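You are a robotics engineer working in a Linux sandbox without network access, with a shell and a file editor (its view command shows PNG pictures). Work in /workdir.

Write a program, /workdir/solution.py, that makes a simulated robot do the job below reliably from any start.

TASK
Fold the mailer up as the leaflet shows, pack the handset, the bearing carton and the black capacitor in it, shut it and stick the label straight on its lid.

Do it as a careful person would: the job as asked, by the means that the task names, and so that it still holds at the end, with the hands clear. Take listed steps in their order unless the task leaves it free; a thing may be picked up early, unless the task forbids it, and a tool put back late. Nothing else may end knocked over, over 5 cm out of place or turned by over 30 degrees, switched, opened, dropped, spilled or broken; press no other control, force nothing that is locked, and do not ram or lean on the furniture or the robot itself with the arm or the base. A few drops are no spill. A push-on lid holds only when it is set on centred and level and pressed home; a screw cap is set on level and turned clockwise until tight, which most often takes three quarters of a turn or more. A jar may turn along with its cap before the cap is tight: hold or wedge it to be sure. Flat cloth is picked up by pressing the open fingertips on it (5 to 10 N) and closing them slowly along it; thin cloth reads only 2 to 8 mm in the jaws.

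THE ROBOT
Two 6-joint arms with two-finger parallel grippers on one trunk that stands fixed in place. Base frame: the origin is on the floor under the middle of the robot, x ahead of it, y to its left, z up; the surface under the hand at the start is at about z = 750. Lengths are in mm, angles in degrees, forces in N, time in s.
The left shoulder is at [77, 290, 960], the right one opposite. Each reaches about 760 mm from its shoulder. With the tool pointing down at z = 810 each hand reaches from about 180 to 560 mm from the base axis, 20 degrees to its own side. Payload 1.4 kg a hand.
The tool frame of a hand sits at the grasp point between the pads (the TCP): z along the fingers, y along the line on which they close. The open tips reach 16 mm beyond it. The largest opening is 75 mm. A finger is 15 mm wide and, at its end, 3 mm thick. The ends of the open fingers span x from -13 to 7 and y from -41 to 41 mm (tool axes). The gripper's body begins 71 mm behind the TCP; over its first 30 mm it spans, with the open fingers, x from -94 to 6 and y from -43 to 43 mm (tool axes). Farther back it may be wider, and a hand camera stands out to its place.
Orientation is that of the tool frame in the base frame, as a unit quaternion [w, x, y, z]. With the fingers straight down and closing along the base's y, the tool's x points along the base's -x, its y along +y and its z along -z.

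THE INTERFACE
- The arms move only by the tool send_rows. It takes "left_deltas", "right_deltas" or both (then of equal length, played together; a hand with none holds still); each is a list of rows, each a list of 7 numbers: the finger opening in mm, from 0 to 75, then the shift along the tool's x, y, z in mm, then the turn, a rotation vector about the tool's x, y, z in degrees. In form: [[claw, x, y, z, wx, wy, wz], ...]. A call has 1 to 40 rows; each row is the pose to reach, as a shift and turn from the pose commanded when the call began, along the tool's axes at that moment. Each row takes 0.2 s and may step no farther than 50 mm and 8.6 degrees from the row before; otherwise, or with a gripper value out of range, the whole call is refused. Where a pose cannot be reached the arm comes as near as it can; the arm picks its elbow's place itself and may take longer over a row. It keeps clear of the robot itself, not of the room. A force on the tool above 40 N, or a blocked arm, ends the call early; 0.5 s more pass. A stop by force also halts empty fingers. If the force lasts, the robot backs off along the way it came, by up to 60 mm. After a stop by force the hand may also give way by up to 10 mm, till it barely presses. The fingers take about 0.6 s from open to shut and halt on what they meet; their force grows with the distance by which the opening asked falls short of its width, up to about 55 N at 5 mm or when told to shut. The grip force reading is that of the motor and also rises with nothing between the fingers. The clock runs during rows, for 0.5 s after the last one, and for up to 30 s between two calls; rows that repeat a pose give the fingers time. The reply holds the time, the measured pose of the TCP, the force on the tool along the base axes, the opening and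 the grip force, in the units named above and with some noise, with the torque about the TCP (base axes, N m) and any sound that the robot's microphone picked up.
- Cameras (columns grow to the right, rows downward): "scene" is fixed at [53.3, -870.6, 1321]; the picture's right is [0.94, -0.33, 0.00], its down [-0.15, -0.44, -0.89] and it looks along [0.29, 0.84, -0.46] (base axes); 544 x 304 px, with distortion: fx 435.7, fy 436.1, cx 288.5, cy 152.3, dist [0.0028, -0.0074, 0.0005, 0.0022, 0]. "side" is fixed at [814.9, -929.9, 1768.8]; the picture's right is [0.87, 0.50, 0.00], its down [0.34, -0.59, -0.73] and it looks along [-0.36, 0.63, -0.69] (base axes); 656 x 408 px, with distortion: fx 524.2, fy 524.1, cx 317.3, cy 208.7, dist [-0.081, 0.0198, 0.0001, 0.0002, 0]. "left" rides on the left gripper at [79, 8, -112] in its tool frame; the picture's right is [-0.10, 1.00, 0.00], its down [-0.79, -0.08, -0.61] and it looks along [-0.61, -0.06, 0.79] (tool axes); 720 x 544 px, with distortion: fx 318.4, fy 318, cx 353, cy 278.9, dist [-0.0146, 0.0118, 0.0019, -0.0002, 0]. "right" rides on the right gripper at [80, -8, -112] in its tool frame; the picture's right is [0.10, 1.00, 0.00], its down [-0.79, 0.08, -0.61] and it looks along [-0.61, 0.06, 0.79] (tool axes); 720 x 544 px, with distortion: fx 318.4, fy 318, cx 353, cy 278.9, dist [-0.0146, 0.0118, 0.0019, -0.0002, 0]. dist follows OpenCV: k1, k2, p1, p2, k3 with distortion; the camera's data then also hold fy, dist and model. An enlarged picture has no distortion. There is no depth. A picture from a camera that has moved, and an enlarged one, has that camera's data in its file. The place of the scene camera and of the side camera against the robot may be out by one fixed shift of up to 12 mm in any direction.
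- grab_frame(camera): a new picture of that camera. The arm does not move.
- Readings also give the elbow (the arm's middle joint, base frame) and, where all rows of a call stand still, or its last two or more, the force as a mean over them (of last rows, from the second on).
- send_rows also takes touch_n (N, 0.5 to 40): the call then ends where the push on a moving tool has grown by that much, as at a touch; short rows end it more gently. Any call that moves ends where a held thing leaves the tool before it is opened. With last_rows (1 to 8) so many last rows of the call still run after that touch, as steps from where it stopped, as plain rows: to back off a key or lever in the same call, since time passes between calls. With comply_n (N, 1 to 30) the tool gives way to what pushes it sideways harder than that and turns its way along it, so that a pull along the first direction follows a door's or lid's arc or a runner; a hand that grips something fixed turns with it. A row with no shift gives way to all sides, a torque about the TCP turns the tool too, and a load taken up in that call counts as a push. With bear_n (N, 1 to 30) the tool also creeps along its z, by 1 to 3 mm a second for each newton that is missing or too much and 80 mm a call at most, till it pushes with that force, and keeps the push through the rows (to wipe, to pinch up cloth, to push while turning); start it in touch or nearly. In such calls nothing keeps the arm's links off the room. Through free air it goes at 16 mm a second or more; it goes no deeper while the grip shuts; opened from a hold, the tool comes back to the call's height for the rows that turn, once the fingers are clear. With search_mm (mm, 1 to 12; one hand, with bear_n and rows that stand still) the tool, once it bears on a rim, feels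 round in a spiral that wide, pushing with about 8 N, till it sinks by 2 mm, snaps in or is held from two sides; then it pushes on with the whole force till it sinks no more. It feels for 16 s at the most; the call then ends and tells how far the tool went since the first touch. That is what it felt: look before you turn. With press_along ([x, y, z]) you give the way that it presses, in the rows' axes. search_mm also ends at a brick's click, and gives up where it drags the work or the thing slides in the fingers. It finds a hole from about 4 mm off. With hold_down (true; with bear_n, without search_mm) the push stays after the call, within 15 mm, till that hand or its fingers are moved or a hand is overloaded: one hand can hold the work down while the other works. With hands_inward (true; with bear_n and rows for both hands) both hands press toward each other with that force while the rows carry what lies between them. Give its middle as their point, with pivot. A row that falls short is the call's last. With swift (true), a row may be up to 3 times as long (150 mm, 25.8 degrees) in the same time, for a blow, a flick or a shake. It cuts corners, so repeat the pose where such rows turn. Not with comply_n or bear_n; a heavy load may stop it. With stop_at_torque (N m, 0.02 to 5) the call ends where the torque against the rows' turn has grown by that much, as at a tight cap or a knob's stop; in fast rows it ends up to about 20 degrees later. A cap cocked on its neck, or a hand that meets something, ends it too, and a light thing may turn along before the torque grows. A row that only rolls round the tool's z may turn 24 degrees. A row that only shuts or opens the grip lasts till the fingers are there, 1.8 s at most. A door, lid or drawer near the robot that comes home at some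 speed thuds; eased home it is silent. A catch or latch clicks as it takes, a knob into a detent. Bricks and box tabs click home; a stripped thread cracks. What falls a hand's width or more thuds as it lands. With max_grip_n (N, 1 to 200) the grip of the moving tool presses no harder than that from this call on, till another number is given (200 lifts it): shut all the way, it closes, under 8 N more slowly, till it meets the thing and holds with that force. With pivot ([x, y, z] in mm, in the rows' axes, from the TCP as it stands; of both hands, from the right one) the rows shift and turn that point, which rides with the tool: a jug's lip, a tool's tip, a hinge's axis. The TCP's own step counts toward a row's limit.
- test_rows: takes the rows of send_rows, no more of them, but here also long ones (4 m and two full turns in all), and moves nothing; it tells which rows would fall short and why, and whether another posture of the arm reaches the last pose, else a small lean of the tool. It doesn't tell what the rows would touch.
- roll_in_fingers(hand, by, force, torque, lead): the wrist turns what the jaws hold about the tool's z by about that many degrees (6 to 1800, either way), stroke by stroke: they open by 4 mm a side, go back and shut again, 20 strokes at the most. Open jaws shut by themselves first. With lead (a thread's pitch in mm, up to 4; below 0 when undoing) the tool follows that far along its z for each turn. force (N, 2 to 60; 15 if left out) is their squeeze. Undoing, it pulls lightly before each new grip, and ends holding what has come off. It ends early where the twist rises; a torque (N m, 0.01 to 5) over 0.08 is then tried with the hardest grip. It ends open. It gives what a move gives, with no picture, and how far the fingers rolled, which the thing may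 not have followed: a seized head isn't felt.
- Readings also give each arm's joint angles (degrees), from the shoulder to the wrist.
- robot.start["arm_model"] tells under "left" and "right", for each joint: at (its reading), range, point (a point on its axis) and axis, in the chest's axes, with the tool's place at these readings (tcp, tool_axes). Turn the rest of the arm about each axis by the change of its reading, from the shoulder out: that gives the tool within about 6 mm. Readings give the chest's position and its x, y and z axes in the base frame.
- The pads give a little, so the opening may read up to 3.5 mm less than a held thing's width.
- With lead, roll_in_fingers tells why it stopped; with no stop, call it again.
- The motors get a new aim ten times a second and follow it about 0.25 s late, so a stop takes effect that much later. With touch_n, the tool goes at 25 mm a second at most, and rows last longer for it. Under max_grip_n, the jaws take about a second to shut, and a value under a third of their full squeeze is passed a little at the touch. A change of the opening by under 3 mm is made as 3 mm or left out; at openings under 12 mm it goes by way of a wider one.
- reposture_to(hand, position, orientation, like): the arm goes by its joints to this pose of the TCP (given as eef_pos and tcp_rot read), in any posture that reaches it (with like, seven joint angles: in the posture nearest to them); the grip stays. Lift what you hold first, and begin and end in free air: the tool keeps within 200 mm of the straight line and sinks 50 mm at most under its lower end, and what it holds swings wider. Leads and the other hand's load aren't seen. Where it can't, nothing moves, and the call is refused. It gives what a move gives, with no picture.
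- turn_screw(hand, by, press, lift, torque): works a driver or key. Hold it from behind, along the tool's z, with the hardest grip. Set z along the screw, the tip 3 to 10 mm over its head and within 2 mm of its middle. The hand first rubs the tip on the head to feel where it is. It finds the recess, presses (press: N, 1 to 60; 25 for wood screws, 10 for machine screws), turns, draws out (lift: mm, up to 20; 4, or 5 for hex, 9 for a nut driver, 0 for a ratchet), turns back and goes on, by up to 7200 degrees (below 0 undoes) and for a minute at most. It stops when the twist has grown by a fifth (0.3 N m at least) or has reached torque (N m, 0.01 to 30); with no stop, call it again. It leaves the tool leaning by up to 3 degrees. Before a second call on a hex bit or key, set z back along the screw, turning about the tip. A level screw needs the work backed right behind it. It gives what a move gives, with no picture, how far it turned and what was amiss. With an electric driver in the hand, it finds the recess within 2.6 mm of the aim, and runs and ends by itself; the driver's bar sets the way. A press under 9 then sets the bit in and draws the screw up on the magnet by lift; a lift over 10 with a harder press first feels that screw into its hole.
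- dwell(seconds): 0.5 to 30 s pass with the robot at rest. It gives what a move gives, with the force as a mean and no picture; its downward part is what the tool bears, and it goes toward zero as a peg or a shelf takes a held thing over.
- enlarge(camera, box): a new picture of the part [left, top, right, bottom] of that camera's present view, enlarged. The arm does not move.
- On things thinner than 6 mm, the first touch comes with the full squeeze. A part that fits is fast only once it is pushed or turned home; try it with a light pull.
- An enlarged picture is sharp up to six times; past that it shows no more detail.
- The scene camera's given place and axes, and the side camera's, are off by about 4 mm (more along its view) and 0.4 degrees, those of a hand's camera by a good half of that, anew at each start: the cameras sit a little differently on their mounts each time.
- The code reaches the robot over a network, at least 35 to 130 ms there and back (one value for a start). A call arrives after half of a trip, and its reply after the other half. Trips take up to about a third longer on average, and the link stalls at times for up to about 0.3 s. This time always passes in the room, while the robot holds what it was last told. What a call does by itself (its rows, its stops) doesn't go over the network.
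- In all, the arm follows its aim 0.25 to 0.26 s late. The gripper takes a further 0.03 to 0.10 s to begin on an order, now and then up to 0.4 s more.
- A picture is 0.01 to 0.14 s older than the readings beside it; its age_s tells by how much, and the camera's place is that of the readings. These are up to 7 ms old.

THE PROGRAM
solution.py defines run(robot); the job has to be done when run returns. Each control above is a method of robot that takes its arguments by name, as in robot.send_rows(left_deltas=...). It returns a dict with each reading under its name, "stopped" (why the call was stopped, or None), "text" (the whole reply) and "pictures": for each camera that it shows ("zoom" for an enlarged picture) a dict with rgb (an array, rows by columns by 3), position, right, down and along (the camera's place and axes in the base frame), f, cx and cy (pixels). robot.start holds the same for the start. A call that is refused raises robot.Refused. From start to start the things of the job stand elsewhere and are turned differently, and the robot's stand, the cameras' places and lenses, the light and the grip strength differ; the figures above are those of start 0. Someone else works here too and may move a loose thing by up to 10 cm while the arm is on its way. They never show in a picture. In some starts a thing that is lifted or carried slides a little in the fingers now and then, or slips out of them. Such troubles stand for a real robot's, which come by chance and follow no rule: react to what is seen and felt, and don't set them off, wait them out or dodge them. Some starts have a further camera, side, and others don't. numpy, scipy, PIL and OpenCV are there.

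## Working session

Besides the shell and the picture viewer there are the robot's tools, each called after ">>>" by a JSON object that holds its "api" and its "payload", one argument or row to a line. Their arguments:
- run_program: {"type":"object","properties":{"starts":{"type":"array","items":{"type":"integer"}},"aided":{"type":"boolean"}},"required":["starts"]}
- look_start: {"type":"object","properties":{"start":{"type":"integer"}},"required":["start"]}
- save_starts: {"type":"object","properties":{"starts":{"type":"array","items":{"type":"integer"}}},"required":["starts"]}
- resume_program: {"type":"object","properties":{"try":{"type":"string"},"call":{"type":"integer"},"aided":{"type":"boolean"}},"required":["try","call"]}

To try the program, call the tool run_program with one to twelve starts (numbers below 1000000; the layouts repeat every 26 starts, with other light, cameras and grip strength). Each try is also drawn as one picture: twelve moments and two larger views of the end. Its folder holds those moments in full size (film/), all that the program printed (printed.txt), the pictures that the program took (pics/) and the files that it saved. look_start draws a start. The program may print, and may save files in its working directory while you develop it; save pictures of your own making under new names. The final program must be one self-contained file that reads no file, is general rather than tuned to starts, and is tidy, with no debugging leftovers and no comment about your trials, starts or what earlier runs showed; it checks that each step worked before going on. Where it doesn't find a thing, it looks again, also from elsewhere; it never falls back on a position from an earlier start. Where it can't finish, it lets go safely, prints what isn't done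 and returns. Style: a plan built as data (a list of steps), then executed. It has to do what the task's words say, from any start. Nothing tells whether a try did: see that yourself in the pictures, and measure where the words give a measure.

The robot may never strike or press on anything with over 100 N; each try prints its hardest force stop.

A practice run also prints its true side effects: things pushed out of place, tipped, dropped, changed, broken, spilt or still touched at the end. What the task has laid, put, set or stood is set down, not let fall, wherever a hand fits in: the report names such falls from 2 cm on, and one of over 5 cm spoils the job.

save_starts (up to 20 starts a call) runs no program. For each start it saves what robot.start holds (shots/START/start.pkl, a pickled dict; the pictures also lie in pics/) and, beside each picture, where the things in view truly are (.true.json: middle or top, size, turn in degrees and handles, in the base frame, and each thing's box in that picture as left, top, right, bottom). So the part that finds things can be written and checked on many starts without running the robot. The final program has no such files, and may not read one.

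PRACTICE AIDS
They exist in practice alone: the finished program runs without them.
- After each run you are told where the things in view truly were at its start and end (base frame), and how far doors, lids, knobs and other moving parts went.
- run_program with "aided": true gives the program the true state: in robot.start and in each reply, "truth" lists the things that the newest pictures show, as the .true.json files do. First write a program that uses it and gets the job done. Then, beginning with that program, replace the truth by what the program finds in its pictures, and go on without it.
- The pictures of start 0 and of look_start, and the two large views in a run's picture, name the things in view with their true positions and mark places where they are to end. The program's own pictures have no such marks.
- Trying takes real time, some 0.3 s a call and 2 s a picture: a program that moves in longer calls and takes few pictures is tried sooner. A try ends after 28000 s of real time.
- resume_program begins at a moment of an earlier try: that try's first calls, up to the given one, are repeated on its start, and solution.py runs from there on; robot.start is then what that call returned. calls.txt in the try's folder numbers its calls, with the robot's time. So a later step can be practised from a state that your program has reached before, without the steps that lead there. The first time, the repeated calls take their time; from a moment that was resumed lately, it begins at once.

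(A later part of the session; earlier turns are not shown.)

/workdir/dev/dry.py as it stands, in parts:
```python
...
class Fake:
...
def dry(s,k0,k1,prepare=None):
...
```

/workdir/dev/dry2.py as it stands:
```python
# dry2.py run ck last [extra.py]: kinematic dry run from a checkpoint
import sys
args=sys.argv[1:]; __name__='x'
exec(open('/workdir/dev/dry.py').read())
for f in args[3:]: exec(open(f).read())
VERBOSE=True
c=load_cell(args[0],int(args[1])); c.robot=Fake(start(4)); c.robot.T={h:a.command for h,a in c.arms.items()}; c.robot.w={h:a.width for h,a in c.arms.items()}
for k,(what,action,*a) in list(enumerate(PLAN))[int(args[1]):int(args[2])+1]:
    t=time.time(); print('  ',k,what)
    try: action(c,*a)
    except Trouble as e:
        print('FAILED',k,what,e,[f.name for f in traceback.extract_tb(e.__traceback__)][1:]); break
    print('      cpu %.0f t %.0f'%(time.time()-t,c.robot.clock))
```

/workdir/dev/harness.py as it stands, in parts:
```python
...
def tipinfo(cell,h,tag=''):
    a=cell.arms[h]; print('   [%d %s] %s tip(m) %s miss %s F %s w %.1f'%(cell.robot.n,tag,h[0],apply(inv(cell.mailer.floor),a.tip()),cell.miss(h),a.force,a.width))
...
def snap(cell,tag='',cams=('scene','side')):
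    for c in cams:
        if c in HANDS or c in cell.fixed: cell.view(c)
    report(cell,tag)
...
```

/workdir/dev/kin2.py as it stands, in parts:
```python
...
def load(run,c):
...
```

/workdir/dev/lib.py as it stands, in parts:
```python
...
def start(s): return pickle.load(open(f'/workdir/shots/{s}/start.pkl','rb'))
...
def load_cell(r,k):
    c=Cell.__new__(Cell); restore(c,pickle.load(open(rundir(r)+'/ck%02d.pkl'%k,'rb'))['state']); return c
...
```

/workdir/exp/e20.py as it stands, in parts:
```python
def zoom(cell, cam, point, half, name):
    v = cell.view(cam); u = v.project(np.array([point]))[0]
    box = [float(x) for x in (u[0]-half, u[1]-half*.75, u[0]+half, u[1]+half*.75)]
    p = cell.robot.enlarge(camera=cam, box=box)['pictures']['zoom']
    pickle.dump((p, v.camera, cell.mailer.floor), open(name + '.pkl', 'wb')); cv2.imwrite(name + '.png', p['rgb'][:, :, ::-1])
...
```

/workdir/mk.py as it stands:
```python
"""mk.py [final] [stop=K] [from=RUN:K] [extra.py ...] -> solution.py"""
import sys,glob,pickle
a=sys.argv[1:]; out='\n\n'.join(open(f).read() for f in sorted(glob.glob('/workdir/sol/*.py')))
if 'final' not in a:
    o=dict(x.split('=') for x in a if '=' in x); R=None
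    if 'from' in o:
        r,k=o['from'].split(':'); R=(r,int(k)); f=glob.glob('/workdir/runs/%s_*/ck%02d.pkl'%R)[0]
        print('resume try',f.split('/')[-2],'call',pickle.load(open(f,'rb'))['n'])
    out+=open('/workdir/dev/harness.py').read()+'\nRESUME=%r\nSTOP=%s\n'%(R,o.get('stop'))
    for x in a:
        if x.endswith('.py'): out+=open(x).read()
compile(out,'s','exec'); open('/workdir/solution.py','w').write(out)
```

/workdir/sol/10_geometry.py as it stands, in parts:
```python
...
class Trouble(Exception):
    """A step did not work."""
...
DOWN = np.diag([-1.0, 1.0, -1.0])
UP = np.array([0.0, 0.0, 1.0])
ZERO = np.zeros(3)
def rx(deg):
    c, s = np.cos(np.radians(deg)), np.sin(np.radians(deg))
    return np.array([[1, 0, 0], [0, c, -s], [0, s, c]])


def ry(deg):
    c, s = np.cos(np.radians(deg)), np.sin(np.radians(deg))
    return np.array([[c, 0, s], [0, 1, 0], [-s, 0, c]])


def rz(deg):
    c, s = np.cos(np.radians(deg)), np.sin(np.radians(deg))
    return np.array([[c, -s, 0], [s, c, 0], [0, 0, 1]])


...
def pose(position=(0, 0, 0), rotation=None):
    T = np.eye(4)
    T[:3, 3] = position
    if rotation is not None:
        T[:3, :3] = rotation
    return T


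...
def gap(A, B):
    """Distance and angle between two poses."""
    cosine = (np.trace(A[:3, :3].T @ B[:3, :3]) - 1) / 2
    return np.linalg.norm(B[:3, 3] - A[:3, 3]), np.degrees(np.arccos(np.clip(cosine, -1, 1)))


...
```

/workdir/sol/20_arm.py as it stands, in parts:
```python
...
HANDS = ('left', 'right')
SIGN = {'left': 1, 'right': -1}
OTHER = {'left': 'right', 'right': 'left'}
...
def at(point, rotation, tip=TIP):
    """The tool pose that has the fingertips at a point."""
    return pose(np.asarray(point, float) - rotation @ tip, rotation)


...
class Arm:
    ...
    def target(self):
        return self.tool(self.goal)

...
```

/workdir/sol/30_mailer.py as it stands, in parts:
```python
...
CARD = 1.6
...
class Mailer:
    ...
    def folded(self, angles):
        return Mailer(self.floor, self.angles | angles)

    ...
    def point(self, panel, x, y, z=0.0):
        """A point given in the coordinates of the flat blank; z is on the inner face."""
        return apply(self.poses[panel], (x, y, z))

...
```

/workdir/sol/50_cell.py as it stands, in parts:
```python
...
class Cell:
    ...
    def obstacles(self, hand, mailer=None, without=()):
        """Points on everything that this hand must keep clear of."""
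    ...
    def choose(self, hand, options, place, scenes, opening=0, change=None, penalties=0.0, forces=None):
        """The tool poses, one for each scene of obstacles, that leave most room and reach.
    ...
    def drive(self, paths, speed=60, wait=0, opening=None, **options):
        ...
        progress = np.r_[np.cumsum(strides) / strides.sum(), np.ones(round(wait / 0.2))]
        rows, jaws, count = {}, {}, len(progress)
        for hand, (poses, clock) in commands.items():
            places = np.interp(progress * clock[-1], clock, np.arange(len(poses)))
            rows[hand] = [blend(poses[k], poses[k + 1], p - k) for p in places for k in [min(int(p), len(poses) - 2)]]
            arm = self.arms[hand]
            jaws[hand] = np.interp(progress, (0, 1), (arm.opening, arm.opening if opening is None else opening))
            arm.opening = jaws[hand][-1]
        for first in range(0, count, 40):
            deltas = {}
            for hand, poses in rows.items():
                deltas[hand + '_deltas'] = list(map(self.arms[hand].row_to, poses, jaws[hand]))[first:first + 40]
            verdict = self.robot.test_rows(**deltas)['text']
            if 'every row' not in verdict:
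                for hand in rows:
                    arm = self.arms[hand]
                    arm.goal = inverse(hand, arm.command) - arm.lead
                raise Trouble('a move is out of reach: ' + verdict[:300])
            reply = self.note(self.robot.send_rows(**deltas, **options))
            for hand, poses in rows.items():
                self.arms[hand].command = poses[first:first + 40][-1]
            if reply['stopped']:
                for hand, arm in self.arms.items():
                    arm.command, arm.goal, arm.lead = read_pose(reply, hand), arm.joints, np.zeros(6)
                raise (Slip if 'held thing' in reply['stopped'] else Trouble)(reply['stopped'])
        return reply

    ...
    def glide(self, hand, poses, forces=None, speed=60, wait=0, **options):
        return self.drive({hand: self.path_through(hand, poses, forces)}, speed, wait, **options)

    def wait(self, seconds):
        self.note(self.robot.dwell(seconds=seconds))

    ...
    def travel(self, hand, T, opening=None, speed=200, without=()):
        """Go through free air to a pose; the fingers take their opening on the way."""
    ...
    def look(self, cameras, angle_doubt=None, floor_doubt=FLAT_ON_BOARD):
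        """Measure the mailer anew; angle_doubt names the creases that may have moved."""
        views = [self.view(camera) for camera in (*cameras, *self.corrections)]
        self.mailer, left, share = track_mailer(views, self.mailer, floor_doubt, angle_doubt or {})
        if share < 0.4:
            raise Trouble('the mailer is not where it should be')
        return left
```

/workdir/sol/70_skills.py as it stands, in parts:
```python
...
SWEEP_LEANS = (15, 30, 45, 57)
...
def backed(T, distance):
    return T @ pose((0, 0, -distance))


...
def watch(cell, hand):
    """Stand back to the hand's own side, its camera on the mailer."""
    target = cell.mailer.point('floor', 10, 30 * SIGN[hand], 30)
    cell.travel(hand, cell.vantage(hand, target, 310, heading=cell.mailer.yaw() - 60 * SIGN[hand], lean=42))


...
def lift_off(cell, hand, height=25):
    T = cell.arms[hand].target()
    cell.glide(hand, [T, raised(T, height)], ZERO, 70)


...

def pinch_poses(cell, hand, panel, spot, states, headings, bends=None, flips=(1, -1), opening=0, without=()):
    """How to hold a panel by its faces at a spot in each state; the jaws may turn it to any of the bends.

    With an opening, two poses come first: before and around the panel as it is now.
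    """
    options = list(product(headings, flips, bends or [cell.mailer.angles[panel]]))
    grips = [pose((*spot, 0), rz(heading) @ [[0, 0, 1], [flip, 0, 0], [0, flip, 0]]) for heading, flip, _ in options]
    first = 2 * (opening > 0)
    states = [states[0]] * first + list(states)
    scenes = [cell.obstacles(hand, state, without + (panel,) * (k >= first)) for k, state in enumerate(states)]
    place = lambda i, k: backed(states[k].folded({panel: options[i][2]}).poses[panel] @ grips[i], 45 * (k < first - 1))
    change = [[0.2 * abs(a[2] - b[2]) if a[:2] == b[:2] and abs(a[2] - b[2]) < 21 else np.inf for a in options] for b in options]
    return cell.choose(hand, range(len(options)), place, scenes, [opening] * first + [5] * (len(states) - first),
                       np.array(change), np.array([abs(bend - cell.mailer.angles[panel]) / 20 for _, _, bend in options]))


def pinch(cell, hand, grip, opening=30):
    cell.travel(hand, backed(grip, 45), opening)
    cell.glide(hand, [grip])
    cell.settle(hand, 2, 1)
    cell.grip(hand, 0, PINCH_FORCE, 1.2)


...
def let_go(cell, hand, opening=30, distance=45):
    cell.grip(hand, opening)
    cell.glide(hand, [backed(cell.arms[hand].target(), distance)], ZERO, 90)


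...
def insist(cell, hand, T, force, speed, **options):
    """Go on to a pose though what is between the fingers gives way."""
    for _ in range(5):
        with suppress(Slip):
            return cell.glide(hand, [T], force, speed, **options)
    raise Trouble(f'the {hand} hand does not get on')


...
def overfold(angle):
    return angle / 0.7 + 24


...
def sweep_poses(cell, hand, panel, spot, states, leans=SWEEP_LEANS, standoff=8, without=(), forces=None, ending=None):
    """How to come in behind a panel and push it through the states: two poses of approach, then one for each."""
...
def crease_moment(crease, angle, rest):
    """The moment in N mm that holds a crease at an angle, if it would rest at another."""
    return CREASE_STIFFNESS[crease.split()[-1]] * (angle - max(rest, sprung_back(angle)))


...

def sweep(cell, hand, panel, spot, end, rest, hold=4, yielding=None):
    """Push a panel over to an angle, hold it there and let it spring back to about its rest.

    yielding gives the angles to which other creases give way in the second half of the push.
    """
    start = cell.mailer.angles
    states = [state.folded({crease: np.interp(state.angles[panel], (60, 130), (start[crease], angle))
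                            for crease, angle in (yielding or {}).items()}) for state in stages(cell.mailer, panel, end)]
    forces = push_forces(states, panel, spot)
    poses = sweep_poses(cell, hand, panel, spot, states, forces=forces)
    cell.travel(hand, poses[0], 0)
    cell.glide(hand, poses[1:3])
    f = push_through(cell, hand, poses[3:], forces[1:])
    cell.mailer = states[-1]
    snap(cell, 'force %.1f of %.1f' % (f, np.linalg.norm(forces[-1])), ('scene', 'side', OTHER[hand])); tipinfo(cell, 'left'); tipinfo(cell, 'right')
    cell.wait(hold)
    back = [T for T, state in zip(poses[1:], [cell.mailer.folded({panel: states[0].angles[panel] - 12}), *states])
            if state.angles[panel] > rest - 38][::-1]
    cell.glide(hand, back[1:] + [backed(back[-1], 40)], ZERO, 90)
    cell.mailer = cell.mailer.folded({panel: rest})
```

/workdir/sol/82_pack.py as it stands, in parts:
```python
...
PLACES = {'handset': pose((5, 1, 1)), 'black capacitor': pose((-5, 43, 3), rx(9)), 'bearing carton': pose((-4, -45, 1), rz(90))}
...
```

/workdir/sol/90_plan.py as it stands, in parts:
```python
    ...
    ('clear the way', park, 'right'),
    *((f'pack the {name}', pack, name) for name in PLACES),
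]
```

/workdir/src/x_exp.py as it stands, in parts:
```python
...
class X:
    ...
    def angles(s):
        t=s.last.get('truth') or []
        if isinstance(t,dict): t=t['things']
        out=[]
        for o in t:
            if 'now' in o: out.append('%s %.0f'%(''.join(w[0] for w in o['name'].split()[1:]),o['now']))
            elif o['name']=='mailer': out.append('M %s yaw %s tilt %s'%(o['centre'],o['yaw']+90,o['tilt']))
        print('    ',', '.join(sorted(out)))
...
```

View /workdir/runs/043_start4/film.png

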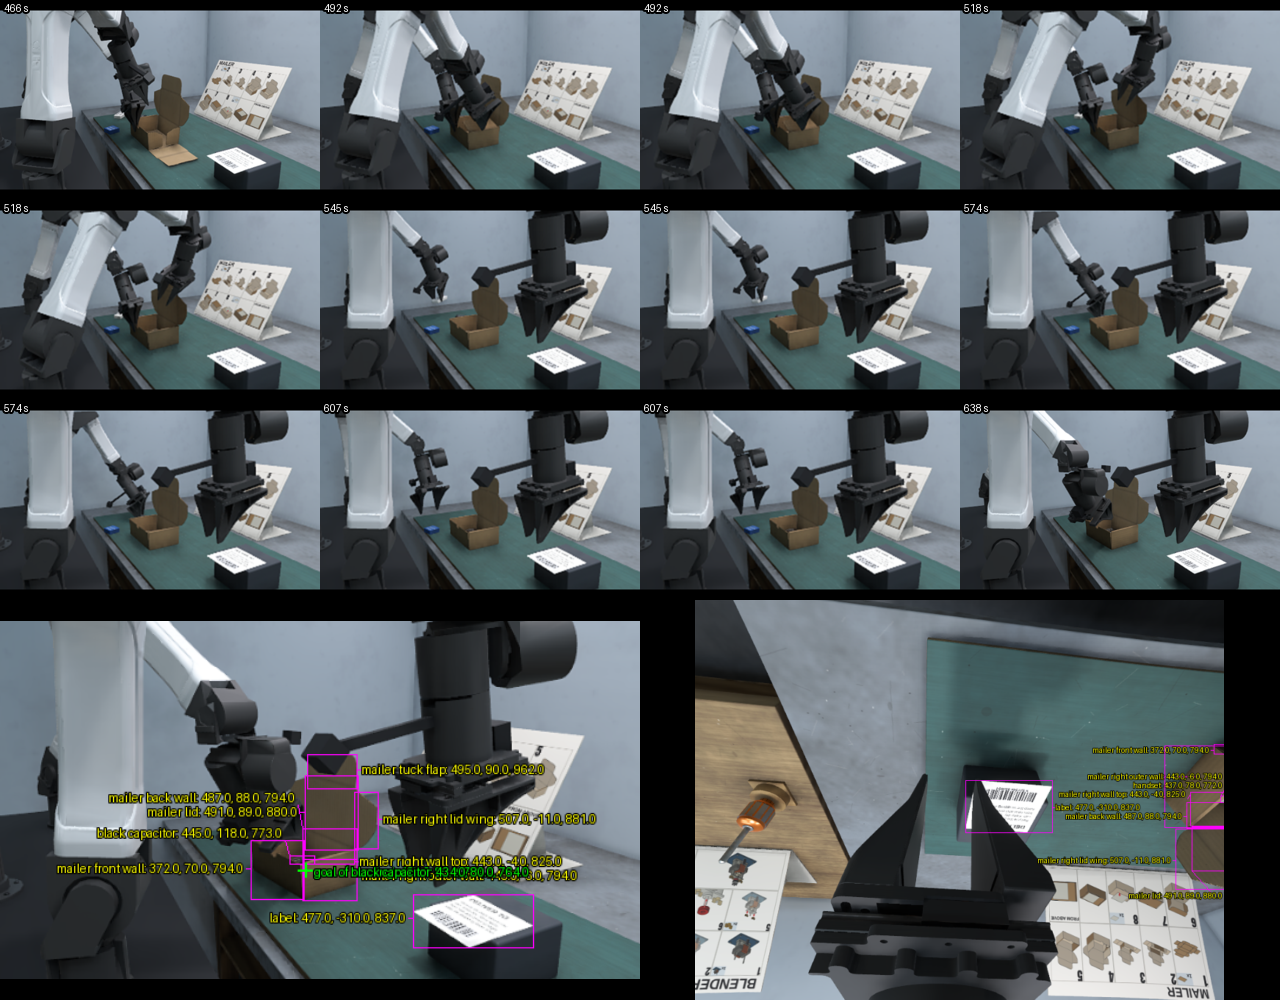

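```bash
cd /workdir && python3 - <<'E'
import pickle
d=pickle.load(open('runs/043_start4/v0649.pkl','rb'))
for t in d['truth']: print({k:v for k,v in t.items() if k!='box'})
E
ls runs | head -20; ls runs/0[01]*/pics/*zoom* | head -20
```

```text
{'name': 'mailer', 'centre': [430.0, 79.0, 763.0], 'size': [171.0, 112.0, 2.0], 'yaw': -81.0, 'tilt': 0, 'foot_top_z': [762.0, 764.0]}
{'name': 'handset', 'centre': [437.0, 78.0, 772.0], 'size': [36.0, 88.0, 17.0], 'yaw': -85.0, 'tilt': 0, 'foot_top_z': [764.0, 781.0]}
{'name': 'mailer inside', 'top': [434.0, 80.0, 764.0], 'size': [132.0, 86.0], 'yaw': -81.0}
{'name': 'bearing carton', 'centre': [415.0, 35.0, 772.0], 'size': [44.0, 44.0, 17.0], 'yaw': 92.0, 'tilt': 0, 'foot_top_z': [764.0, 781.0]}
{'name': 'black capacitor', 'centre': [445.0, 118.0, 773.0], 'size': [55.0, 30.0, 18.0], 'yaw': 10.0, 'tilt': 0, 'foot_top_z': [764.0, 782.0]}
{'name': 'label', 'centre': [477.0, -310.0, 837.0], 'size': [100.0, 100.0, 0.0], 'yaw': -90.0, 'tilt': 0, 'foot_top_z': [836.0, 838.0]}
{'name': 'mailer right wall top', 'centre': [443.0, -4.0, 825.0], 'moves': 'turns', 'axis': [-0.99, -0.16, 0.0], 'pivot': [443.0, -6.0, 825.0], 'now': 87.8, 'shut_open': [90.0, 0.0]}
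{'name': 'mailer right front ear', 'centre': [410.0, -9.0, 794.0], 'handles': [[429.0, -6.0, 791.0]], 'moves': 'turns', 'axis': [-0.07, -0.01, 1.0], 'pivot': [386.0, -13.0, 794.0], 'now': 89.5, 'shut_open': [90.0, 0.0]}
{'name': 'mailer front wall', 'centre': [372.0, 70.0, 794.0], 'moves': 'turns', 'axis': [-0.16, 0.99, 0.0], 'pivot': [374.0, 70.0, 763.0], 'now': 86.2, 'shut_open': [90.0, 0.0]}
{'name': 'mailer right inner wall', 'centre': [443.0, -1.0, 795.0], 'handles': [[443.0, -1.0, 772.0]], 'moves': 'turns', 'axis': [-0.99, -0.16, 0.0], 'pivot': [443.0, -1.0, 825.0], 'now': 91.7, 'shut_open': [90.0, 0.0]}
{'name': 'mailer right outer wall', 'centre': [443.0, -6.0, 794.0], 'moves': 'turns', 'axis': [-0.99, -0.16, 0.0], 'pivot': [443.0, -6.0, 763.0], 'now': 89.5, 'shut_open': [90.0, 0.0]}
{'name': 'mailer right back ear', 'centre': [476.0, 2.0, 794.0], 'handles': [[456.0, -2.0, 791.0]], 'moves': 'turns', 'axis': [-0.06, -0.01, -1.0], 'pivot': [500.0, 6.0, 794.0], 'now': 89.5, 'shut_open': [90.0, 0.0]}
{'name': 'mailer right lid wing', 'centre': [507.0, -11.0, 881.0], 'handles': [[511.0, -33.0, 892.0]], 'moves': 'turns', 'axis': [-0.04, -0.01, -1.0], 'pivot': [503.0, 12.0, 879.0], 'now': 0.0, 'shut_open': [90.0, 0.0]}
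{'name': 'mailer lid', 'centre': [491.0, 89.0, 880.0], 'moves': 'turns', 'axis': [0.16, -0.99, 0.0], 'pivot': [489.0, 88.0, 825.0], 'now': 0.9, 'shut_open': [90.0, 0.0]}
{'name': 'mailer back wall', 'centre': [487.0, 88.0, 794.0], 'moves': 'turns', 'axis': [0.16, -0.99, 0.0], 'pivot': [485.0, 88.0, 763.0], 'now': 86.5, 'shut_open': [90.0, 0.0]}
{'name': 'mailer tuck flap', 'centre': [495.0, 90.0, 962.0], 'handles': [[497.0, 90.0, 982.0]], 'moves': 'turns', 'axis': [0.16, -0.99, 0.0], 'pivot': [494.0, 89.0, 934.0], 'now': -1.4, 'shut_open': [90.0, 0.0]}
003_start0
004_start0
005_start0
006_start0
007_start0
007_start4
008_start0
009_start0
010_start0
011_start0
012_start4
013_start4
014_start4
015_start4
016_start4
017_start0
018_start4
019_start4
020_start4
021_start4
runs/003_start0/pics/001_zoom.json
runs/003_start0/pics/001_zoom.png
runs/003_start0/pics/002_zoom.json
runs/003_start0/pics/002_zoom.png
runs/003_start0/pics/003_zoom.json
runs/003_start0/pics/003_zoom.png
runs/003_start0/pics/004_zoom.json
runs/003_start0/pics/004_zoom.png
runs/003_start0/pics/005_zoom.json
runs/003_start0/pics/005_zoom.png
runs/003_start0/pics/011_zoom.json
runs/003_start0/pics/011_zoom.png
runs/003_start0/pics/012_zoom.json
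runs/003_start0/pics/012_zoom.png
runs/003_start0/pics/013_zoom.json
runs/003_start0/pics/013_zoom.png
runs/003_start0/pics/014_zoom.json
runs/003_start0/pics/014_zoom.png
runs/003_start0/pics/015_zoom.json
runs/003_start0/pics/015_zoom.png
```

```bash
cd /workdir && python3 - <<'E'
import cv2,numpy as np,glob
fs=sorted(glob.glob('runs/003_start0/pics/*zoom.png'))
ims=[cv2.resize(cv2.imread(f),(360,272)) for f in fs]
for f,i in zip(fs,ims): cv2.putText(i,f[-12:-9],(4,20),0,.6,(0,0,255),2)
while len(ims)%4: ims.append(np.zeros_like(ims[0]))
cv2.imwrite('dev/m.png',np.vstack([np.hstack(ims[i:i+4]) for i in range(0,len(ims),4)])); print(len(fs))
E
```

```text
10
```

View /workdir/dev/m.png

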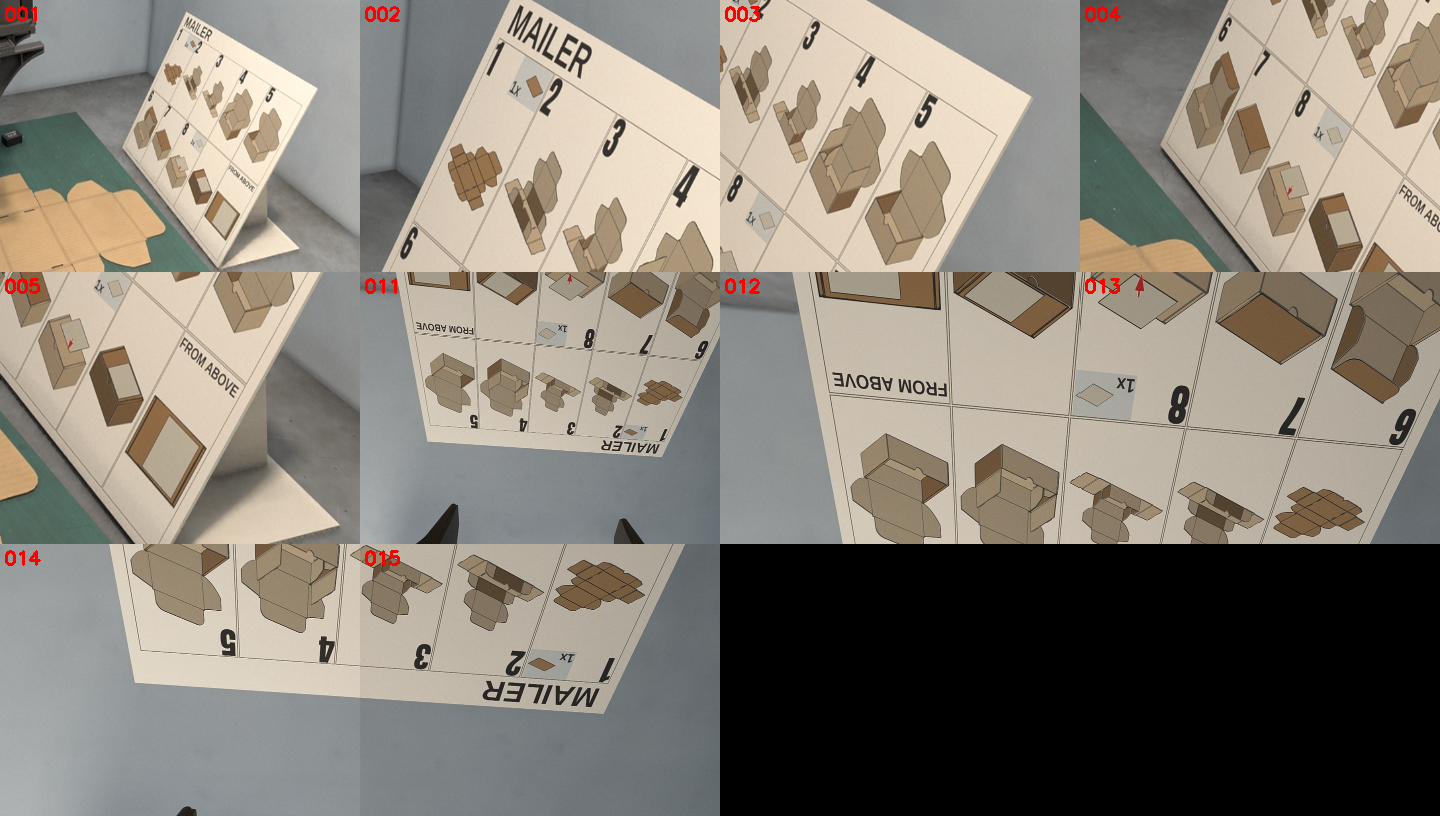

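```bash
cd /workdir && python3 - <<'E'
import re
p='sol/70_skills.py'; s=open(p).read()
s=s.replace('''def pinch_poses(cell, hand, panel, spot, states, headings, bends=None, flips=(1, -1), opening=0, without=()):
    """How to hold a panel by its faces at a spot in each state; the jaws may turn it to any of the bends.

    With an opening, two poses come first: before and around the panel as it is now.
    """''','''def pinch_poses(cell, hand, panel, spot, states, headings, bends=None, flips=(1, -1), opening=0, without=(), through=()):
    """How to hold a panel by its faces at a spot in each state; the jaws may turn it to any of the bends.

    With an opening, two poses come first: before and around the panel as it is now.
    through names further panels that lie between the fingers.
    """''')
s=s.replace("without + (panel,) * (k >= first))","without + (panel, *through) * (k >= first))")
s=s.replace('''def sweep(cell, hand, panel, spot, end, rest, hold=4, yielding=None):''','''def sweep(cell, hand, panel, spot, end, rest, hold=4, yielding=None, leans=SWEEP_LEANS):''')
s=s.replace("poses = sweep_poses(cell, hand, panel, spot, states, forces=forces)\n    cell.travel(hand, poses[0], 0)\n    cell.glide(hand, poses[1:3])\n    f =","poses = sweep_poses(cell, hand, panel, spot, states, leans, forces=forces)\n    cell.travel(hand, poses[0], 0)\n    cell.glide(hand, poses[1:3])\n    f =")
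open(p,'w').write(s)
open('sol/84_shut.py','w').write('''# ---------------------------------------------------------------------------- shutting the lid

LID_PARTS = {'back': 2, 'lid': 4, 'tuck': 4, 'left wing': 4, 'right wing': 4}
FLAPS = {'tuck': ((270, -25), 86, 72), 'left wing': ((180, 118), 94, 86), 'right wing': ((180, -118), 94, 86)}
FLAP_LEANS = (30, 45, 57, 70, 82)


def look_at_box(cell):
    for hand in HANDS:
        watch(cell, hand)
    cell.look(HANDS, {'front': 2} | LID_PARTS, (12, 12, 0.3, 0.2, 0.2, 6))


def hold_lid(cell, hand, panel):
    """Steady the upright lid, through its flat wing or by its folded tuck, and press the box onto the board."""
    s = SIGN[hand]
    if panel == 'tuck':
        bends = cell.mailer.angles['tuck'] - np.array([0, 8, 16])
        grip = pinch_poses(cell, hand, 'tuck', (253, 15 * s), [cell.mailer], 180 + s * np.arange(0, 51, 10), list(bends), opening=30)[1]
    else:
        grip = pinch_poses(cell, hand, 'lid', (180, 74 * s), [cell.mailer], -s * np.arange(90, 131, 10), opening=30, through=(panel,))[1]
    pinch(cell, hand, grip)
    cell.grip(hand, 0, 45)
    cell.glide(hand, [grip], -9 * UP)
    snap(cell, 'held', ('side',)); tipinfo(cell, hand)


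def fold_flap(cell, hand, flap):
    """Fold a flap of the lid over till it stays where it will go into the box."""
    spot, wanted, least = FLAPS[flap]
    end = overfold(wanted)
    for _ in range(3):
        sweep(cell, hand, flap, spot, end, wanted, leans=FLAP_LEANS)
        watch(cell, hand)
        cell.look([hand], LID_PARTS | {flap: 12})
        snap(cell, 'flap', ())
        if cell.mailer.angles[flap] > least:
            return
        end = min(172, end + (wanted - cell.mailer.angles[flap]) / 0.7)
    raise Trouble(f'the {flap} does not stay folded')


def release_lid(cell, hand):
    cell.glide(hand, [cell.arms[hand].target()], ZERO)
    let_go(cell, hand, 30, 85)
    watch(cell, hand)
    cell.look(HANDS, LID_PARTS)


# lid, tuck (None: as it rests), pitch of the hand, opening (None: so that the front finger guides the tuck)
LOWERING = ((0, None, 0, 75), (15, None, 2, 75), (30, None, 8, 75), (45, None, 18, 72))
TUCKING = ((49, 113, 26, None), (57, 113, 26, None), (64, 111, 26, None), (68, 107, 26, None))
SHUTTING = ((70, 99, 24, 58), (80, 94, 14, 58), (90, 90, 6, 58))


def astride(cell, hand, steps):
    """The states, poses, openings and forces of jaws that have one fingertip on the lid and one before its tuck."""
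    box, s = cell.mailer, SIGN[hand]
    states = [box.folded({'lid': lid + 90 - box.angles['back'], 'tuck': tuck or box.angles['tuck']}) for lid, tuck, _, _ in steps]
    rears = [state.point('lid', 201, 0, -CARD / 2) for state in states]
    ways = [box.floor[:3, :3] @ ry(-pitch) @ (-1, 0, 0) for _, _, pitch, _ in steps]
    openings = [opening or float((state.point('tuck', 240, 0, -CARD / 2) - rear) @ state.poses['tuck'][:3, 2] / (way @ state.poses['tuck'][:3, 2]))
                for (_, _, _, opening), state, rear, way in zip(steps, states, rears, ways)]

    def place(option, k):
        R = box.floor[:3, :3] @ ry(-steps[k][2]) @ rx(-s * option[0]) @ rz(option[1]) @ DOWN
        return pose(ways[k] * openings[k] / 2) @ at(rears[k], R, (-1, 0, 16))

    options = list(product(range(0, 46, 5), (90, -90)))
    scenes = [cell.obstacles(hand, state, ('lid', 'tuck')) for state in states]
    poses = cell.choose(hand, options, place, scenes, openings, penalties=np.array([abs(tilt - 15) / 5 for tilt, _ in options]))
    forces = [state.poses['lid'][:3, 2] * crease_moment('lid', state.angles['lid'], 0) / 83 - 0.5 * UP for state in states]
    return states, poses, openings, forces


def shut_lid(cell, hand):
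    """Lower the lid with one finger while the other steers the tuck in behind the front wall."""
    other = OTHER[hand]
    states, poses, openings, forces = astride(cell, hand, LOWERING + TUCKING + SHUTTING)
    before = pose(8 * cell.mailer.floor[:3, 0] + 6 * (cell.mailer.floor[:3, 0]) * 0) @ poses[0]
    before = pose(cell.mailer.point('lid', 228, 0) - states[0].point('lid', 228, 0)) @ before
    cell.travel(hand, backed(before, 45), 75)
    cell.glide(hand, [before])
    for k, state in enumerate(states):
        insist(cell, hand, poses[k], forces[k], 40, opening=openings[k])
        cell.mailer = state
        snap(cell, 'shut %d' % k, (other,)); tipinfo(cell, hand)
        if k == len(LOWERING) - 1:
            cell.look([other], {'lid': 6, 'tuck': 5, 'left wing': 4, 'right wing': 4})
            snap(cell, 'looked', ())
            states[:], poses[:], openings[:], forces[:] = astride(cell, hand, LOWERING + TUCKING + SHUTTING)
    for force in (6, 12, 20):
        cell.glide(hand, poses[-1:], -force * UP, 30, wait=0.6)
        snap(cell, 'press %d' % force, (other,)); tipinfo(cell, hand)
    lift_off(cell, hand, 60)
    cell.wait(2)
    watch(cell, hand)
    snap(cell, 'end', HANDS)
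''')
p='sol/90_plan.py'; s=open(p).read()
s=s.replace('''for name in PLACES),
''','''for name in PLACES),
    ('look at the box', look_at_box),
    ('hold the lid', hold_lid, 'left', 'left wing'),
    ('fold the tuck in', fold_flap, 'right', 'tuck'),
    ('fold the right wing in', fold_flap, 'right', 'right wing'),
    ('let go of the lid', release_lid, 'left'),
    ('hold the lid', hold_lid, 'right', 'tuck'),
    ('fold the left wing in', fold_flap, 'left', 'left wing'),
    ('let go of the lid', release_lid, 'right'),
    ('shut the lid', shut_lid, 'right'),
''')
open(p,'w').write(s)
E
export OMP_NUM_THREADS=1; python3 dev/dry2.py 043 27 35
```

```text
   27 look at the box
      cpu 0 t 6
   28 hold the lid
     l h-91 l50 s-178 r16 m28 | h-91 l50 s-178 r12 m26 | h-91 l50 s-178 r30 m26
      cpu 0 t 18
   29 fold the tuck in
     r h91 l57 s-150 r21 m27 | h91 l45 s-150 r13 m14 | h91 l45 s-150 r29 m21 | h91 l45 s-150 r30 m24 | h91 l45 s-150 r30 m23 | h61 l30 s-120 r30 m20 | h61 l30 s-120 r27 m20 | h31 l30 s-90 r28 m18 | h31 l30 s-90 r26 m18 | h31 l30 s-90 r22 m18 | h31 l30 s-90 r16 m19
      cpu 2 t 39
   30 fold the right wing in
     r h91 l70 s-90 r23 m18 | h91 l70 s-90 r15 m19 | h91 l70 s-90 r30 m19 | h91 l70 s-90 r30 m19 | h91 l70 s-90 r28 m19 | h91 l70 s-90 r30 m20 | h91 l70 s-90 r27 m21 | h91 l70 s-90 r20 m22 | h61 l70 s-90 r24 m39 | h31 l70 s-90 r25 m22 | h31 l70 s-90 r19 m22
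      cpu 2 t 59
   31 let go of the lid
      cpu 0 t 66
   32 hold the lid
     r h41 l86 s87 r19 m14 | h41 l86 s87 r15 m20 | h41 l86 s87 r16 m20
      cpu 1 t 80
   33 fold the left wing in
     l h-89 l57 s180 r20 m14 | h-89 l70 s180 r15 m18 | h-89 l70 s180 r29 m19 | h-89 l70 s180 r28 m21 | h-89 l70 s180 r25 m20 | h-89 l70 s180 r30 m20 | h-89 l70 s180 r30 m19 | h-89 l70 s180 r30 m19 | h-89 l70 s180 r30 m19 | h-89 l70 s180 r22 m19 | h-89 l70 s180 r10 m19
      cpu 2 t 99
   34 let go of the lid
      cpu 0 t 106
   35 shut the lid
     r h91 l30 s-0 r30 m16 | h87 l30 s4 r30 m32 | h77 l31 s16 r30 m47 | h62 l34 s33 r27 m65 | h53 l39 s44 r30 m74 | h53 l39 s44 r30 m73 | h53 l39 s44 r24 m72 | h53 l39 s44 r22 m71 | h55 l38 s42 r17 m69 | h68 l33 s27 r20 m70 | h80 l30 s12 r24 m62
     r h91 l30 s-0 r30 m16 | h87 l30 s4 r30 m32 | h77 l31 s16 r30 m47 | h62 l34 s33 r27 m65 | h53 l39 s44 r30 m74 | h53 l39 s44 r30 m73 | h53 l39 s44 r24 m72 | h53 l39 s44 r22 m71 | h55 l38 s42 r17 m69 | h68 l33 s27 r20 m70 | h80 l30 s12 r24 m62
      cpu 0 t 139
```

```bash
cd /workdir && python3 mk.py from=043:27
```

```text
resume try 043_start4 call 649
```

>>> {"api": "resume_program", "payload": {
  "try": "043_start4",
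  "call": 649,
  "aided": true
}}

```text
start 4: the program ran to its end; ended at 646 s after 13 calls; force stops 0; side effects: none; picture: runs/044_start4/film.png
truly, at the start (base frame, mm): mailer middle [437.0, 10.0, 763.0], turned -90.0 degrees; handset middle [420.0, 396.0, 770.0], turned -44.0 degrees; mailer inside top [441.0, 10.0, 764.0], turned -90.0 degrees; bearing carton middle [320.0, 214.0, 770.0], turned 106.0 degrees; black capacitor middle [486.0, 304.0, 771.0], turned -36.0 degrees; label middle [477.0, -310.0, 837.0], turned -90.0 degrees; mailer right front ear middle [352.0, -98.0, 763.0], turned to -0.0 degrees (shut 90.0, open 0.0); mailer front wall middle [350.0, 10.0, 763.0], turned to 0.0 degrees (shut 90.0, open 0.0); mailer left front ear middle [352.0, 118.0, 763.0], turned to -0.0 degrees (shut 90.0, open 0.0); mailer left inner wall middle [437.0, 193.0, 763.0], turned to -0.0 degrees (shut 90.0, open 0.0); mailer left wall top middle [437.0, 160.0, 763.0], turned to -0.0 degrees (shut 90.0, open 0.0); mailer left outer wall middle [437.0, 127.0, 763.0], turned to 0.0 degrees (shut 90.0, open 0.0); mailer right outer wall middle [437.0, -107.0, 763.0], turned to 0.0 degrees (shut 90.0, open 0.0); mailer right wall top middle [437.0, -140.0, 763.0], turned to -0.0 degrees (shut 90.0, open 0.0); mailer right inner wall middle [437.0, -173.0, 763.0], turned to -0.0 degrees (shut 90.0, open 0.0); mailer left back ear middle [522.0, 118.0, 763.0], turned to 0.0 degrees (shut 90.0, open 0.0)
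truly, at the end (base frame, mm): mailer middle [430.0, 79.0, 763.0], turned -81.0 degrees; handset middle [437.0, 78.0, 772.0], turned -85.0 degrees; mailer inside top [434.0, 80.0, 764.0], turned -81.0 degrees; bearing carton middle [415.0, 35.0, 772.0], turned 92.0 degrees; black capacitor middle [445.0, 118.0, 773.0], turned 10.0 degrees; label middle [477.0, -310.0, 837.0], turned -90.0 degrees; mailer right lid wing middle [507.0, -11.0, 881.0], turned to 0.0 degrees (shut 90.0, open 0.0); mailer left wall top middle [416.0, 162.0, 825.0], turned to 81.8 degrees (shut 90.0, open 0.0); mailer left lid wing middle [475.0, 188.0, 881.0], turned to 1.8 degrees (shut 90.0, open 0.0); mailer right wall top middle [443.0, -4.0, 825.0], turned to 87.8 degrees (shut 90.0, open 0.0); mailer left front ear middle [384.0, 156.0, 794.0], turned to 89.5 degrees (shut 90.0, open 0.0); mailer left inner wall middle [417.0, 159.0, 795.0], turned to 97.4 degrees (shut 90.0, open 0.0); mailer left outer wall middle [416.0, 164.0, 794.0], turned to 89.6 degrees (shut 90.0, open 0.0); mailer right front ear middle [410.0, -9.0, 794.0], turned to 89.5 degrees (shut 90.0, open 0.0); mailer right outer wall middle [443.0, -6.0, 794.0], turned to 89.5 degrees (shut 90.0, open 0.0); mailer right inner wall middle [443.0, -1.0, 795.0], turned to 91.7 degrees (shut 90.0, open 0.0)
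truly, parts that move: mailer right front ear turns from 90 (shut) to 0 (open) degrees: -0 at the start, -0 to 89.5 on the way, 89.5 at the end; mailer front wall turns from 90 (shut) to 0 (open) degrees: 0 at the start, 0 to 86.3 on the way, 86.2 at the end; mailer left front ear turns from 90 (shut) to 0 (open) degrees: -0 at the start, -0 to 89.5 on the way, 89.5 at the end; mailer left inner wall turns from 90 (shut) to 0 (open) degrees: -0 at the start, -0 to 97.6 on the way, 97.4 at the end; mailer left wall top turns from 90 (shut) to 0 (open) degrees: -0 at the start, -0 to 81.8 on the way, 81.8 at the end; mailer left outer wall turns from 90 (shut) to 0 (open) degrees: 0 at the start, 0 to 89.6 on the way, 89.6 at the end; mailer right outer wall turns from 90 (shut) to 0 (open) degrees: 0 at the start, 0 to 89.6 on the way, 89.5 at the end; mailer right wall top turns from 90 (shut) to 0 (open) degrees: -0 at the start, -0 to 87.9 on the way, 87.8 at the end
== 27 look at the box (call 649)
   [657 t644 real 10 cpu 1] M [424.7  76.6 762.4] yaw 8.9 (true [423.8  77.  763. ] 9 tilt 0) front 86/? back 87/? LFE 90/90 LBE 87/? LO 90/90 LT 90/82 LI 90/97 RFE 91/90 RBE 86/? RO 90/90 RT 90/88 RI 88/92
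== 28 hold the lid (call 657)
FAILED Trouble('a move is out of reach: left hand would fall short: row 24, 25, 26, 27, 28 (row 24: joint 6 at its end (1 is at the shoulder); short by 6.0 mm and 129.0 degrees; another posture of the arm reaches the last pose)')
  File "solution.py", line 1343, in pinch
    ~~~~~~~~~~~^^^^^^^^^^^^^^^^^^^^^^^^^^^^^^^^^
    self.drive({hand: [(q, np.zeros(6)) for q in path]}, speed)
  File "solution.py", line 1006, in drive

   [662 t644 fail] M [424.7  76.6 762.4] yaw 8.9 (true [423.8  77.  763. ] 9 tilt 0) front 86/? back 87/? LFE 90/90 LBE 87/? LO 90/90 LT 90/82 LI 90/97 RFE 91/90 RBE 86/? RO 90/90 RT 90/88 RI 88/92
```

```bash
cd /workdir && cat > dev/t6.py <<'E'
import sys
args=sys.argv[1:]; __name__='x'
exec(open('/workdir/dev/dry.py').read())
c=load_cell('044',28); c.robot=Fake(start(4)); c.robot.T={h:a.command for h,a in c.arms.items()}; c.robot.w={h:a.width for h,a in c.arms.items()}
def tr(**k):
    for h,rows in k.items(): print(h,[round(np.linalg.norm(r[4:])) for r in rows])
    return {'text':'every row'}
c.robot.test_rows=tr
print(c.arms['left'].goal); hold_lid(c,'left','left wing'); print(c.arms['left'].goal)
E
python3 dev/t6.py
```

```text
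[ 30.4  -9.6 127.2  30.   90.6 -58.2]
left_deltas [4, 12, 20, 28, 36, 43, 51, 59, 67, 75, 83, 91, 99, 107, 115, 123, 130, 138, 146, 154, 162, 170, 178, 175, 167, 162, 161, 161]
left_deltas [0, 0, 0, 0]
left_deltas [0, 0, 0, 0, 0, 0, 0]
left_deltas [0, 0, 0, 0]
left_deltas [2, 4, 5, 7]
[ -1.9  36.5 100.9  35.4  40.7 101.7]
```

```bash
cd /workdir && python3 - <<'E'
p='sol/50_cell.py'; s=open(p).read()
old=s[s.index("        for first in range(0, count, 40):"):s.index("            verdict = self.robot.test_rows")]
new='''        first = 0
        while first < count:
            last = min([count, first + 40] + [k for hand, poses in rows.items() for k in range(first, count)
                                              if gap(self.arms[hand].command, poses[k])[1] > 165])
            deltas = {hand + '_deltas': list(map(self.arms[hand].row_to, poses[first:last], jaws[hand][first:last]))
                      for hand, poses in rows.items()}
'''
s=s.replace(old,new)
s=s.replace('''                self.arms[hand].command = poses[first:first + 40][-1]
''','''                self.arms[hand].command = poses[last - 1]
            first = last
''')
open(p,'w').write(s)
E
python3 dev/t6.py && python3 mk.py from=044:28
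```

```text
[ 30.4  -9.6 127.2  30.   90.6 -58.2]
left_deltas [4, 12, 20, 28, 36, 43, 51, 59, 67, 75, 83, 91, 99, 107, 115, 123, 130, 138, 146, 154, 162]
left_deltas [8, 16, 24, 32, 37, 38, 39]
left_deltas [0, 0, 0, 0]
left_deltas [0, 0, 0, 0, 0, 0, 0]
left_deltas [0, 0, 0, 0]
left_deltas [2, 4, 5, 7]
[ -1.9  36.5 100.9  35.4  40.7 101.7]
resume try 044_start4 call 657
```

>>> {"api": "resume_program", "payload": {
  "try": "044_start4",
  "call": 657,
  "aided": true
}}

```text
start 4: the program ran to its end; ended at 828 s after 187 calls; force stops 0; side effects: post box lid is still touched; post box flap is still touched; picture: runs/045_start4/film.png
truly, at the start (base frame, mm): mailer middle [437.0, 10.0, 763.0], turned -90.0 degrees; handset middle [420.0, 396.0, 770.0], turned -44.0 degrees; mailer inside top [441.0, 10.0, 764.0], turned -90.0 degrees; bearing carton middle [320.0, 214.0, 770.0], turned 106.0 degrees; black capacitor middle [486.0, 304.0, 771.0], turned -36.0 degrees; label middle [477.0, -310.0, 837.0], turned -90.0 degrees; mailer right front ear middle [352.0, -98.0, 763.0], turned to -0.0 degrees (shut 90.0, open 0.0); mailer front wall middle [350.0, 10.0, 763.0], turned to 0.0 degrees (shut 90.0, open 0.0); mailer left front ear middle [352.0, 118.0, 763.0], turned to -0.0 degrees (shut 90.0, open 0.0); mailer left inner wall middle [437.0, 193.0, 763.0], turned to -0.0 degrees (shut 90.0, open 0.0); mailer left wall top middle [437.0, 160.0, 763.0], turned to -0.0 degrees (shut 90.0, open 0.0); mailer left outer wall middle [437.0, 127.0, 763.0], turned to 0.0 degrees (shut 90.0, open 0.0); mailer right outer wall middle [437.0, -107.0, 763.0], turned to 0.0 degrees (shut 90.0, open 0.0); mailer right wall top middle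 [437.0, -140.0, 763.0], turned to -0.0 degrees (shut 90.0, open 0.0); mailer right inner wall middle [437.0, -173.0, 763.0], turned to -0.0 degrees (shut 90.0, open 0.0); mailer left back ear middle [522.0, 118.0, 763.0], turned to 0.0 degrees (shut 90.0, open 0.0)
truly, at the end (base frame, mm): mailer middle [378.0, 75.0, 763.0], turned -82.0 degrees; handset middle [385.0, 73.0, 772.0], turned -85.0 degrees; mailer inside top [382.0, 75.0, 764.0], turned -82.0 degrees; bearing carton middle [370.0, 31.0, 772.0], turned 93.0 degrees; black capacitor middle [397.0, 114.0, 773.0], turned 8.0 degrees; label middle [477.0, -310.0, 837.0], turned -90.0 degrees; mailer lid middle [423.0, 81.0, 879.0], turned to 8.6 degrees (shut 90.0, open 0.0); mailer tuck flap middle [387.0, 76.0, 925.0], turned to 97.0 degrees (shut 90.0, open 0.0); mailer right lid wing middle [411.0, 2.0, 876.0], turned to 91.8 degrees (shut 90.0, open 0.0); mailer right wall top middle [390.0, -8.0, 825.0], turned to 87.7 degrees (shut 90.0, open 0.0); mailer left lid wing middle [389.0, 153.0, 876.0], turned to 93.8 degrees (shut 90.0, open 0.0); mailer back wall middle [433.0, 83.0, 794.0], turned to 91.2 degrees (shut 90.0, open 0.0); mailer right inner wall middle [390.0, -5.0, 795.0], turned to 91.6 degrees (shut 90.0, open 0.0); mailer left wall top middle [366.0, 158.0, 825.0], turned to 82.0 degrees (shut 90.0, open 0.0); mailer right outer wall middle [390.0, -10.0, 794.0], turned to 89.6 degrees (shut 90.0, open 0.0); mailer right back ear middle [420.0, -3.0, 792.0], turned to 89.5 degrees (shut 90.0, open 0.0)
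truly, parts that move: mailer right front ear turns from 90 (shut) to 0 (open) degrees: -0 at the start, -0 to 89.5 on the way, 89.5 at the end; mailer front wall turns from 90 (shut) to 0 (open) degrees: 0 at the start, 0 to 87.2 on the way, 87.2 at the end; mailer left front ear turns from 90 (shut) to 0 (open) degrees: -0 at the start, -0 to 89.5 on the way, 89.5 at the end; mailer left inner wall turns from 90 (shut) to 0 (open) degrees: -0 at the start, -0 to 97.4 on the way, 97.4 at the end; mailer left wall top turns from 90 (shut) to 0 (open) degrees: -0 at the start, -0 to 82 on the way, 82 at the end; mailer left outer wall turns from 90 (shut) to 0 (open) degrees: 0 at the start, 0 to 89.6 on the way, 89.6 at the end; mailer right outer wall turns from 90 (shut) to 0 (open) degrees: 0 at the start, 0 to 89.6 on the way, 89.6 at the end; mailer right wall top turns from 90 (shut) to 0 (open) degrees: -0 at the start, -0 to 87.8 on the way, 87.7 at the end
[809 t802 flap] M [424.3  76.8 762.7] yaw 9.0 (true [422.8  78.  763. ] 9 tilt 0) front 86/? back 87/87 tuck 95/96 LFE 90/90 LBE 87/? LO 90/90 LT 90/82 LI 90/97 LW 97/94 RFE 91/? RBE 86/? RO 90/? RT 90/88 RI 88/? RW 93/92
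   [809 t802 real 72 cpu 2] M [424.3  76.8 762.7] yaw 9.0 (true [422.8  78.  763. ] 9 tilt 0) front 86/? back 87/87 tuck 95/96 LFE 90/90 LBE 87/? LO 90/90 LT 90/82 LI 90/97 LW 97/94 RFE 91/? RBE 86/? RO 90/? RT 90/88 RI 88/? RW 93/92
== 34 let go of the lid (call 809)
   [821 t812 real 17 cpu 1] M [424.5  76.3 762.6] yaw 9.0 (true [422.8  78.  763. ] 9 tilt 0) front 86/? back 88/? tuck 95/96 LFE 90/90 LBE 87/90 LO 90/90 LT 90/82 LI 90/97 LW 93/94 RFE 91/90 RBE 86/? RO 90/? RT 90/88 RI 88/? RW 93/92
== 35 shut the lid (call 821)
   [828 t820 shut 0] M [424.5  76.3 762.6] yaw 9.0 (true [422.8  78.  763. ] 9 tilt 0) front 86/? back 88/88 tuck 95/97 LFE 90/90 LBE 87/? LO 90/? LT 90/82 LI 90/? LW 93/94 RFE 91/? RBE 86/90 RO 90/? RT 90/88 RI 88/92 RW 93/92
   [828 ] r tip(m) [ 22.4  -4.6 140.1] miss [-1.2  3.3  6.5] F [5.9 4.6 1.3] w 74.9
   [831 t822 shut 1] M [424.5  76.3 762.6] yaw 9.0 (true [411.8  78.  763. ] 10 tilt 0) front 86/? back 88/90 lid 17/3 tuck 95/97 LFE 90/90 LBE 87/? LO 90/90 LT 90/82 LI 90/? LW 93/94 RFE 91/? RBE 86/? RO 90/? RT 90/88 RI 88/92 RW 93/92
   [831 ] r tip(m) [  0.4  -1.  136.4] miss [-0.1 -0.2  6.2] F [6.  2.7 1.8] w 74.9
   [834 t824 shut 2] M [424.5  76.3 762.6] yaw 9.0 (true [391.8  76.  763. ] 8 tilt 0) front 86/87 back 88/91 lid 32/4 tuck 95/97 LFE 90/? LBE 87/? LO 90/? LT 90/82 LI 90/? LW 93/94 RFE 91/? RBE 86/? RO 90/90 RT 90/88 RI 88/92 RW 93/92
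   [834 ] r tip(m) [-22.1  -0.9 124.9] miss [2.4 0.1 5.7] F [3.1 1.3 1.2] w 74.9
   [837 t826 shut 3] M [424.5  76.3 762.6] yaw 9.0 (true [371.8  73.  763. ] 8 tilt 0) front 86/? back 88/91 lid 47/9 tuck 95/97 LFE 90/? LBE 87/? LO 90/? LT 90/82 LI 90/? LW 93/94 RFE 91/? RBE 86/90 RO 90/90 RT 90/88 RI 88/92 RW 93/92
   [837 ] r tip(m) [-38.4  -2.8 102.6] miss [3.8 2.2 8.9] F [2.6 1.  1.8] w 72.0
FAILED Trouble('the mailer is not where it should be')
  File "solution.py", line 2201, in run
         ~~~~~~^^^^^^^^^^^^
    cell.look([other], {'lid': 6, 'tuck': 5, 'left wing': 4, 'right wing': 4})
  File "solution.py", line 1121, in look

   [844 t826 fail] M [375.7  69.7 762.6] yaw 9.4 (true [371.8  73.  763. ] 8 tilt 0) front 86/? back 88/91 lid 14/9 tuck 95/97 LFE 90/? LBE 87/? LO 90/? LT 90/82 LI 90/? LW 94/94 RFE 91/? RBE 86/90 RO 90/90 RT 90/88 RI 88/92 RW 99/92
```

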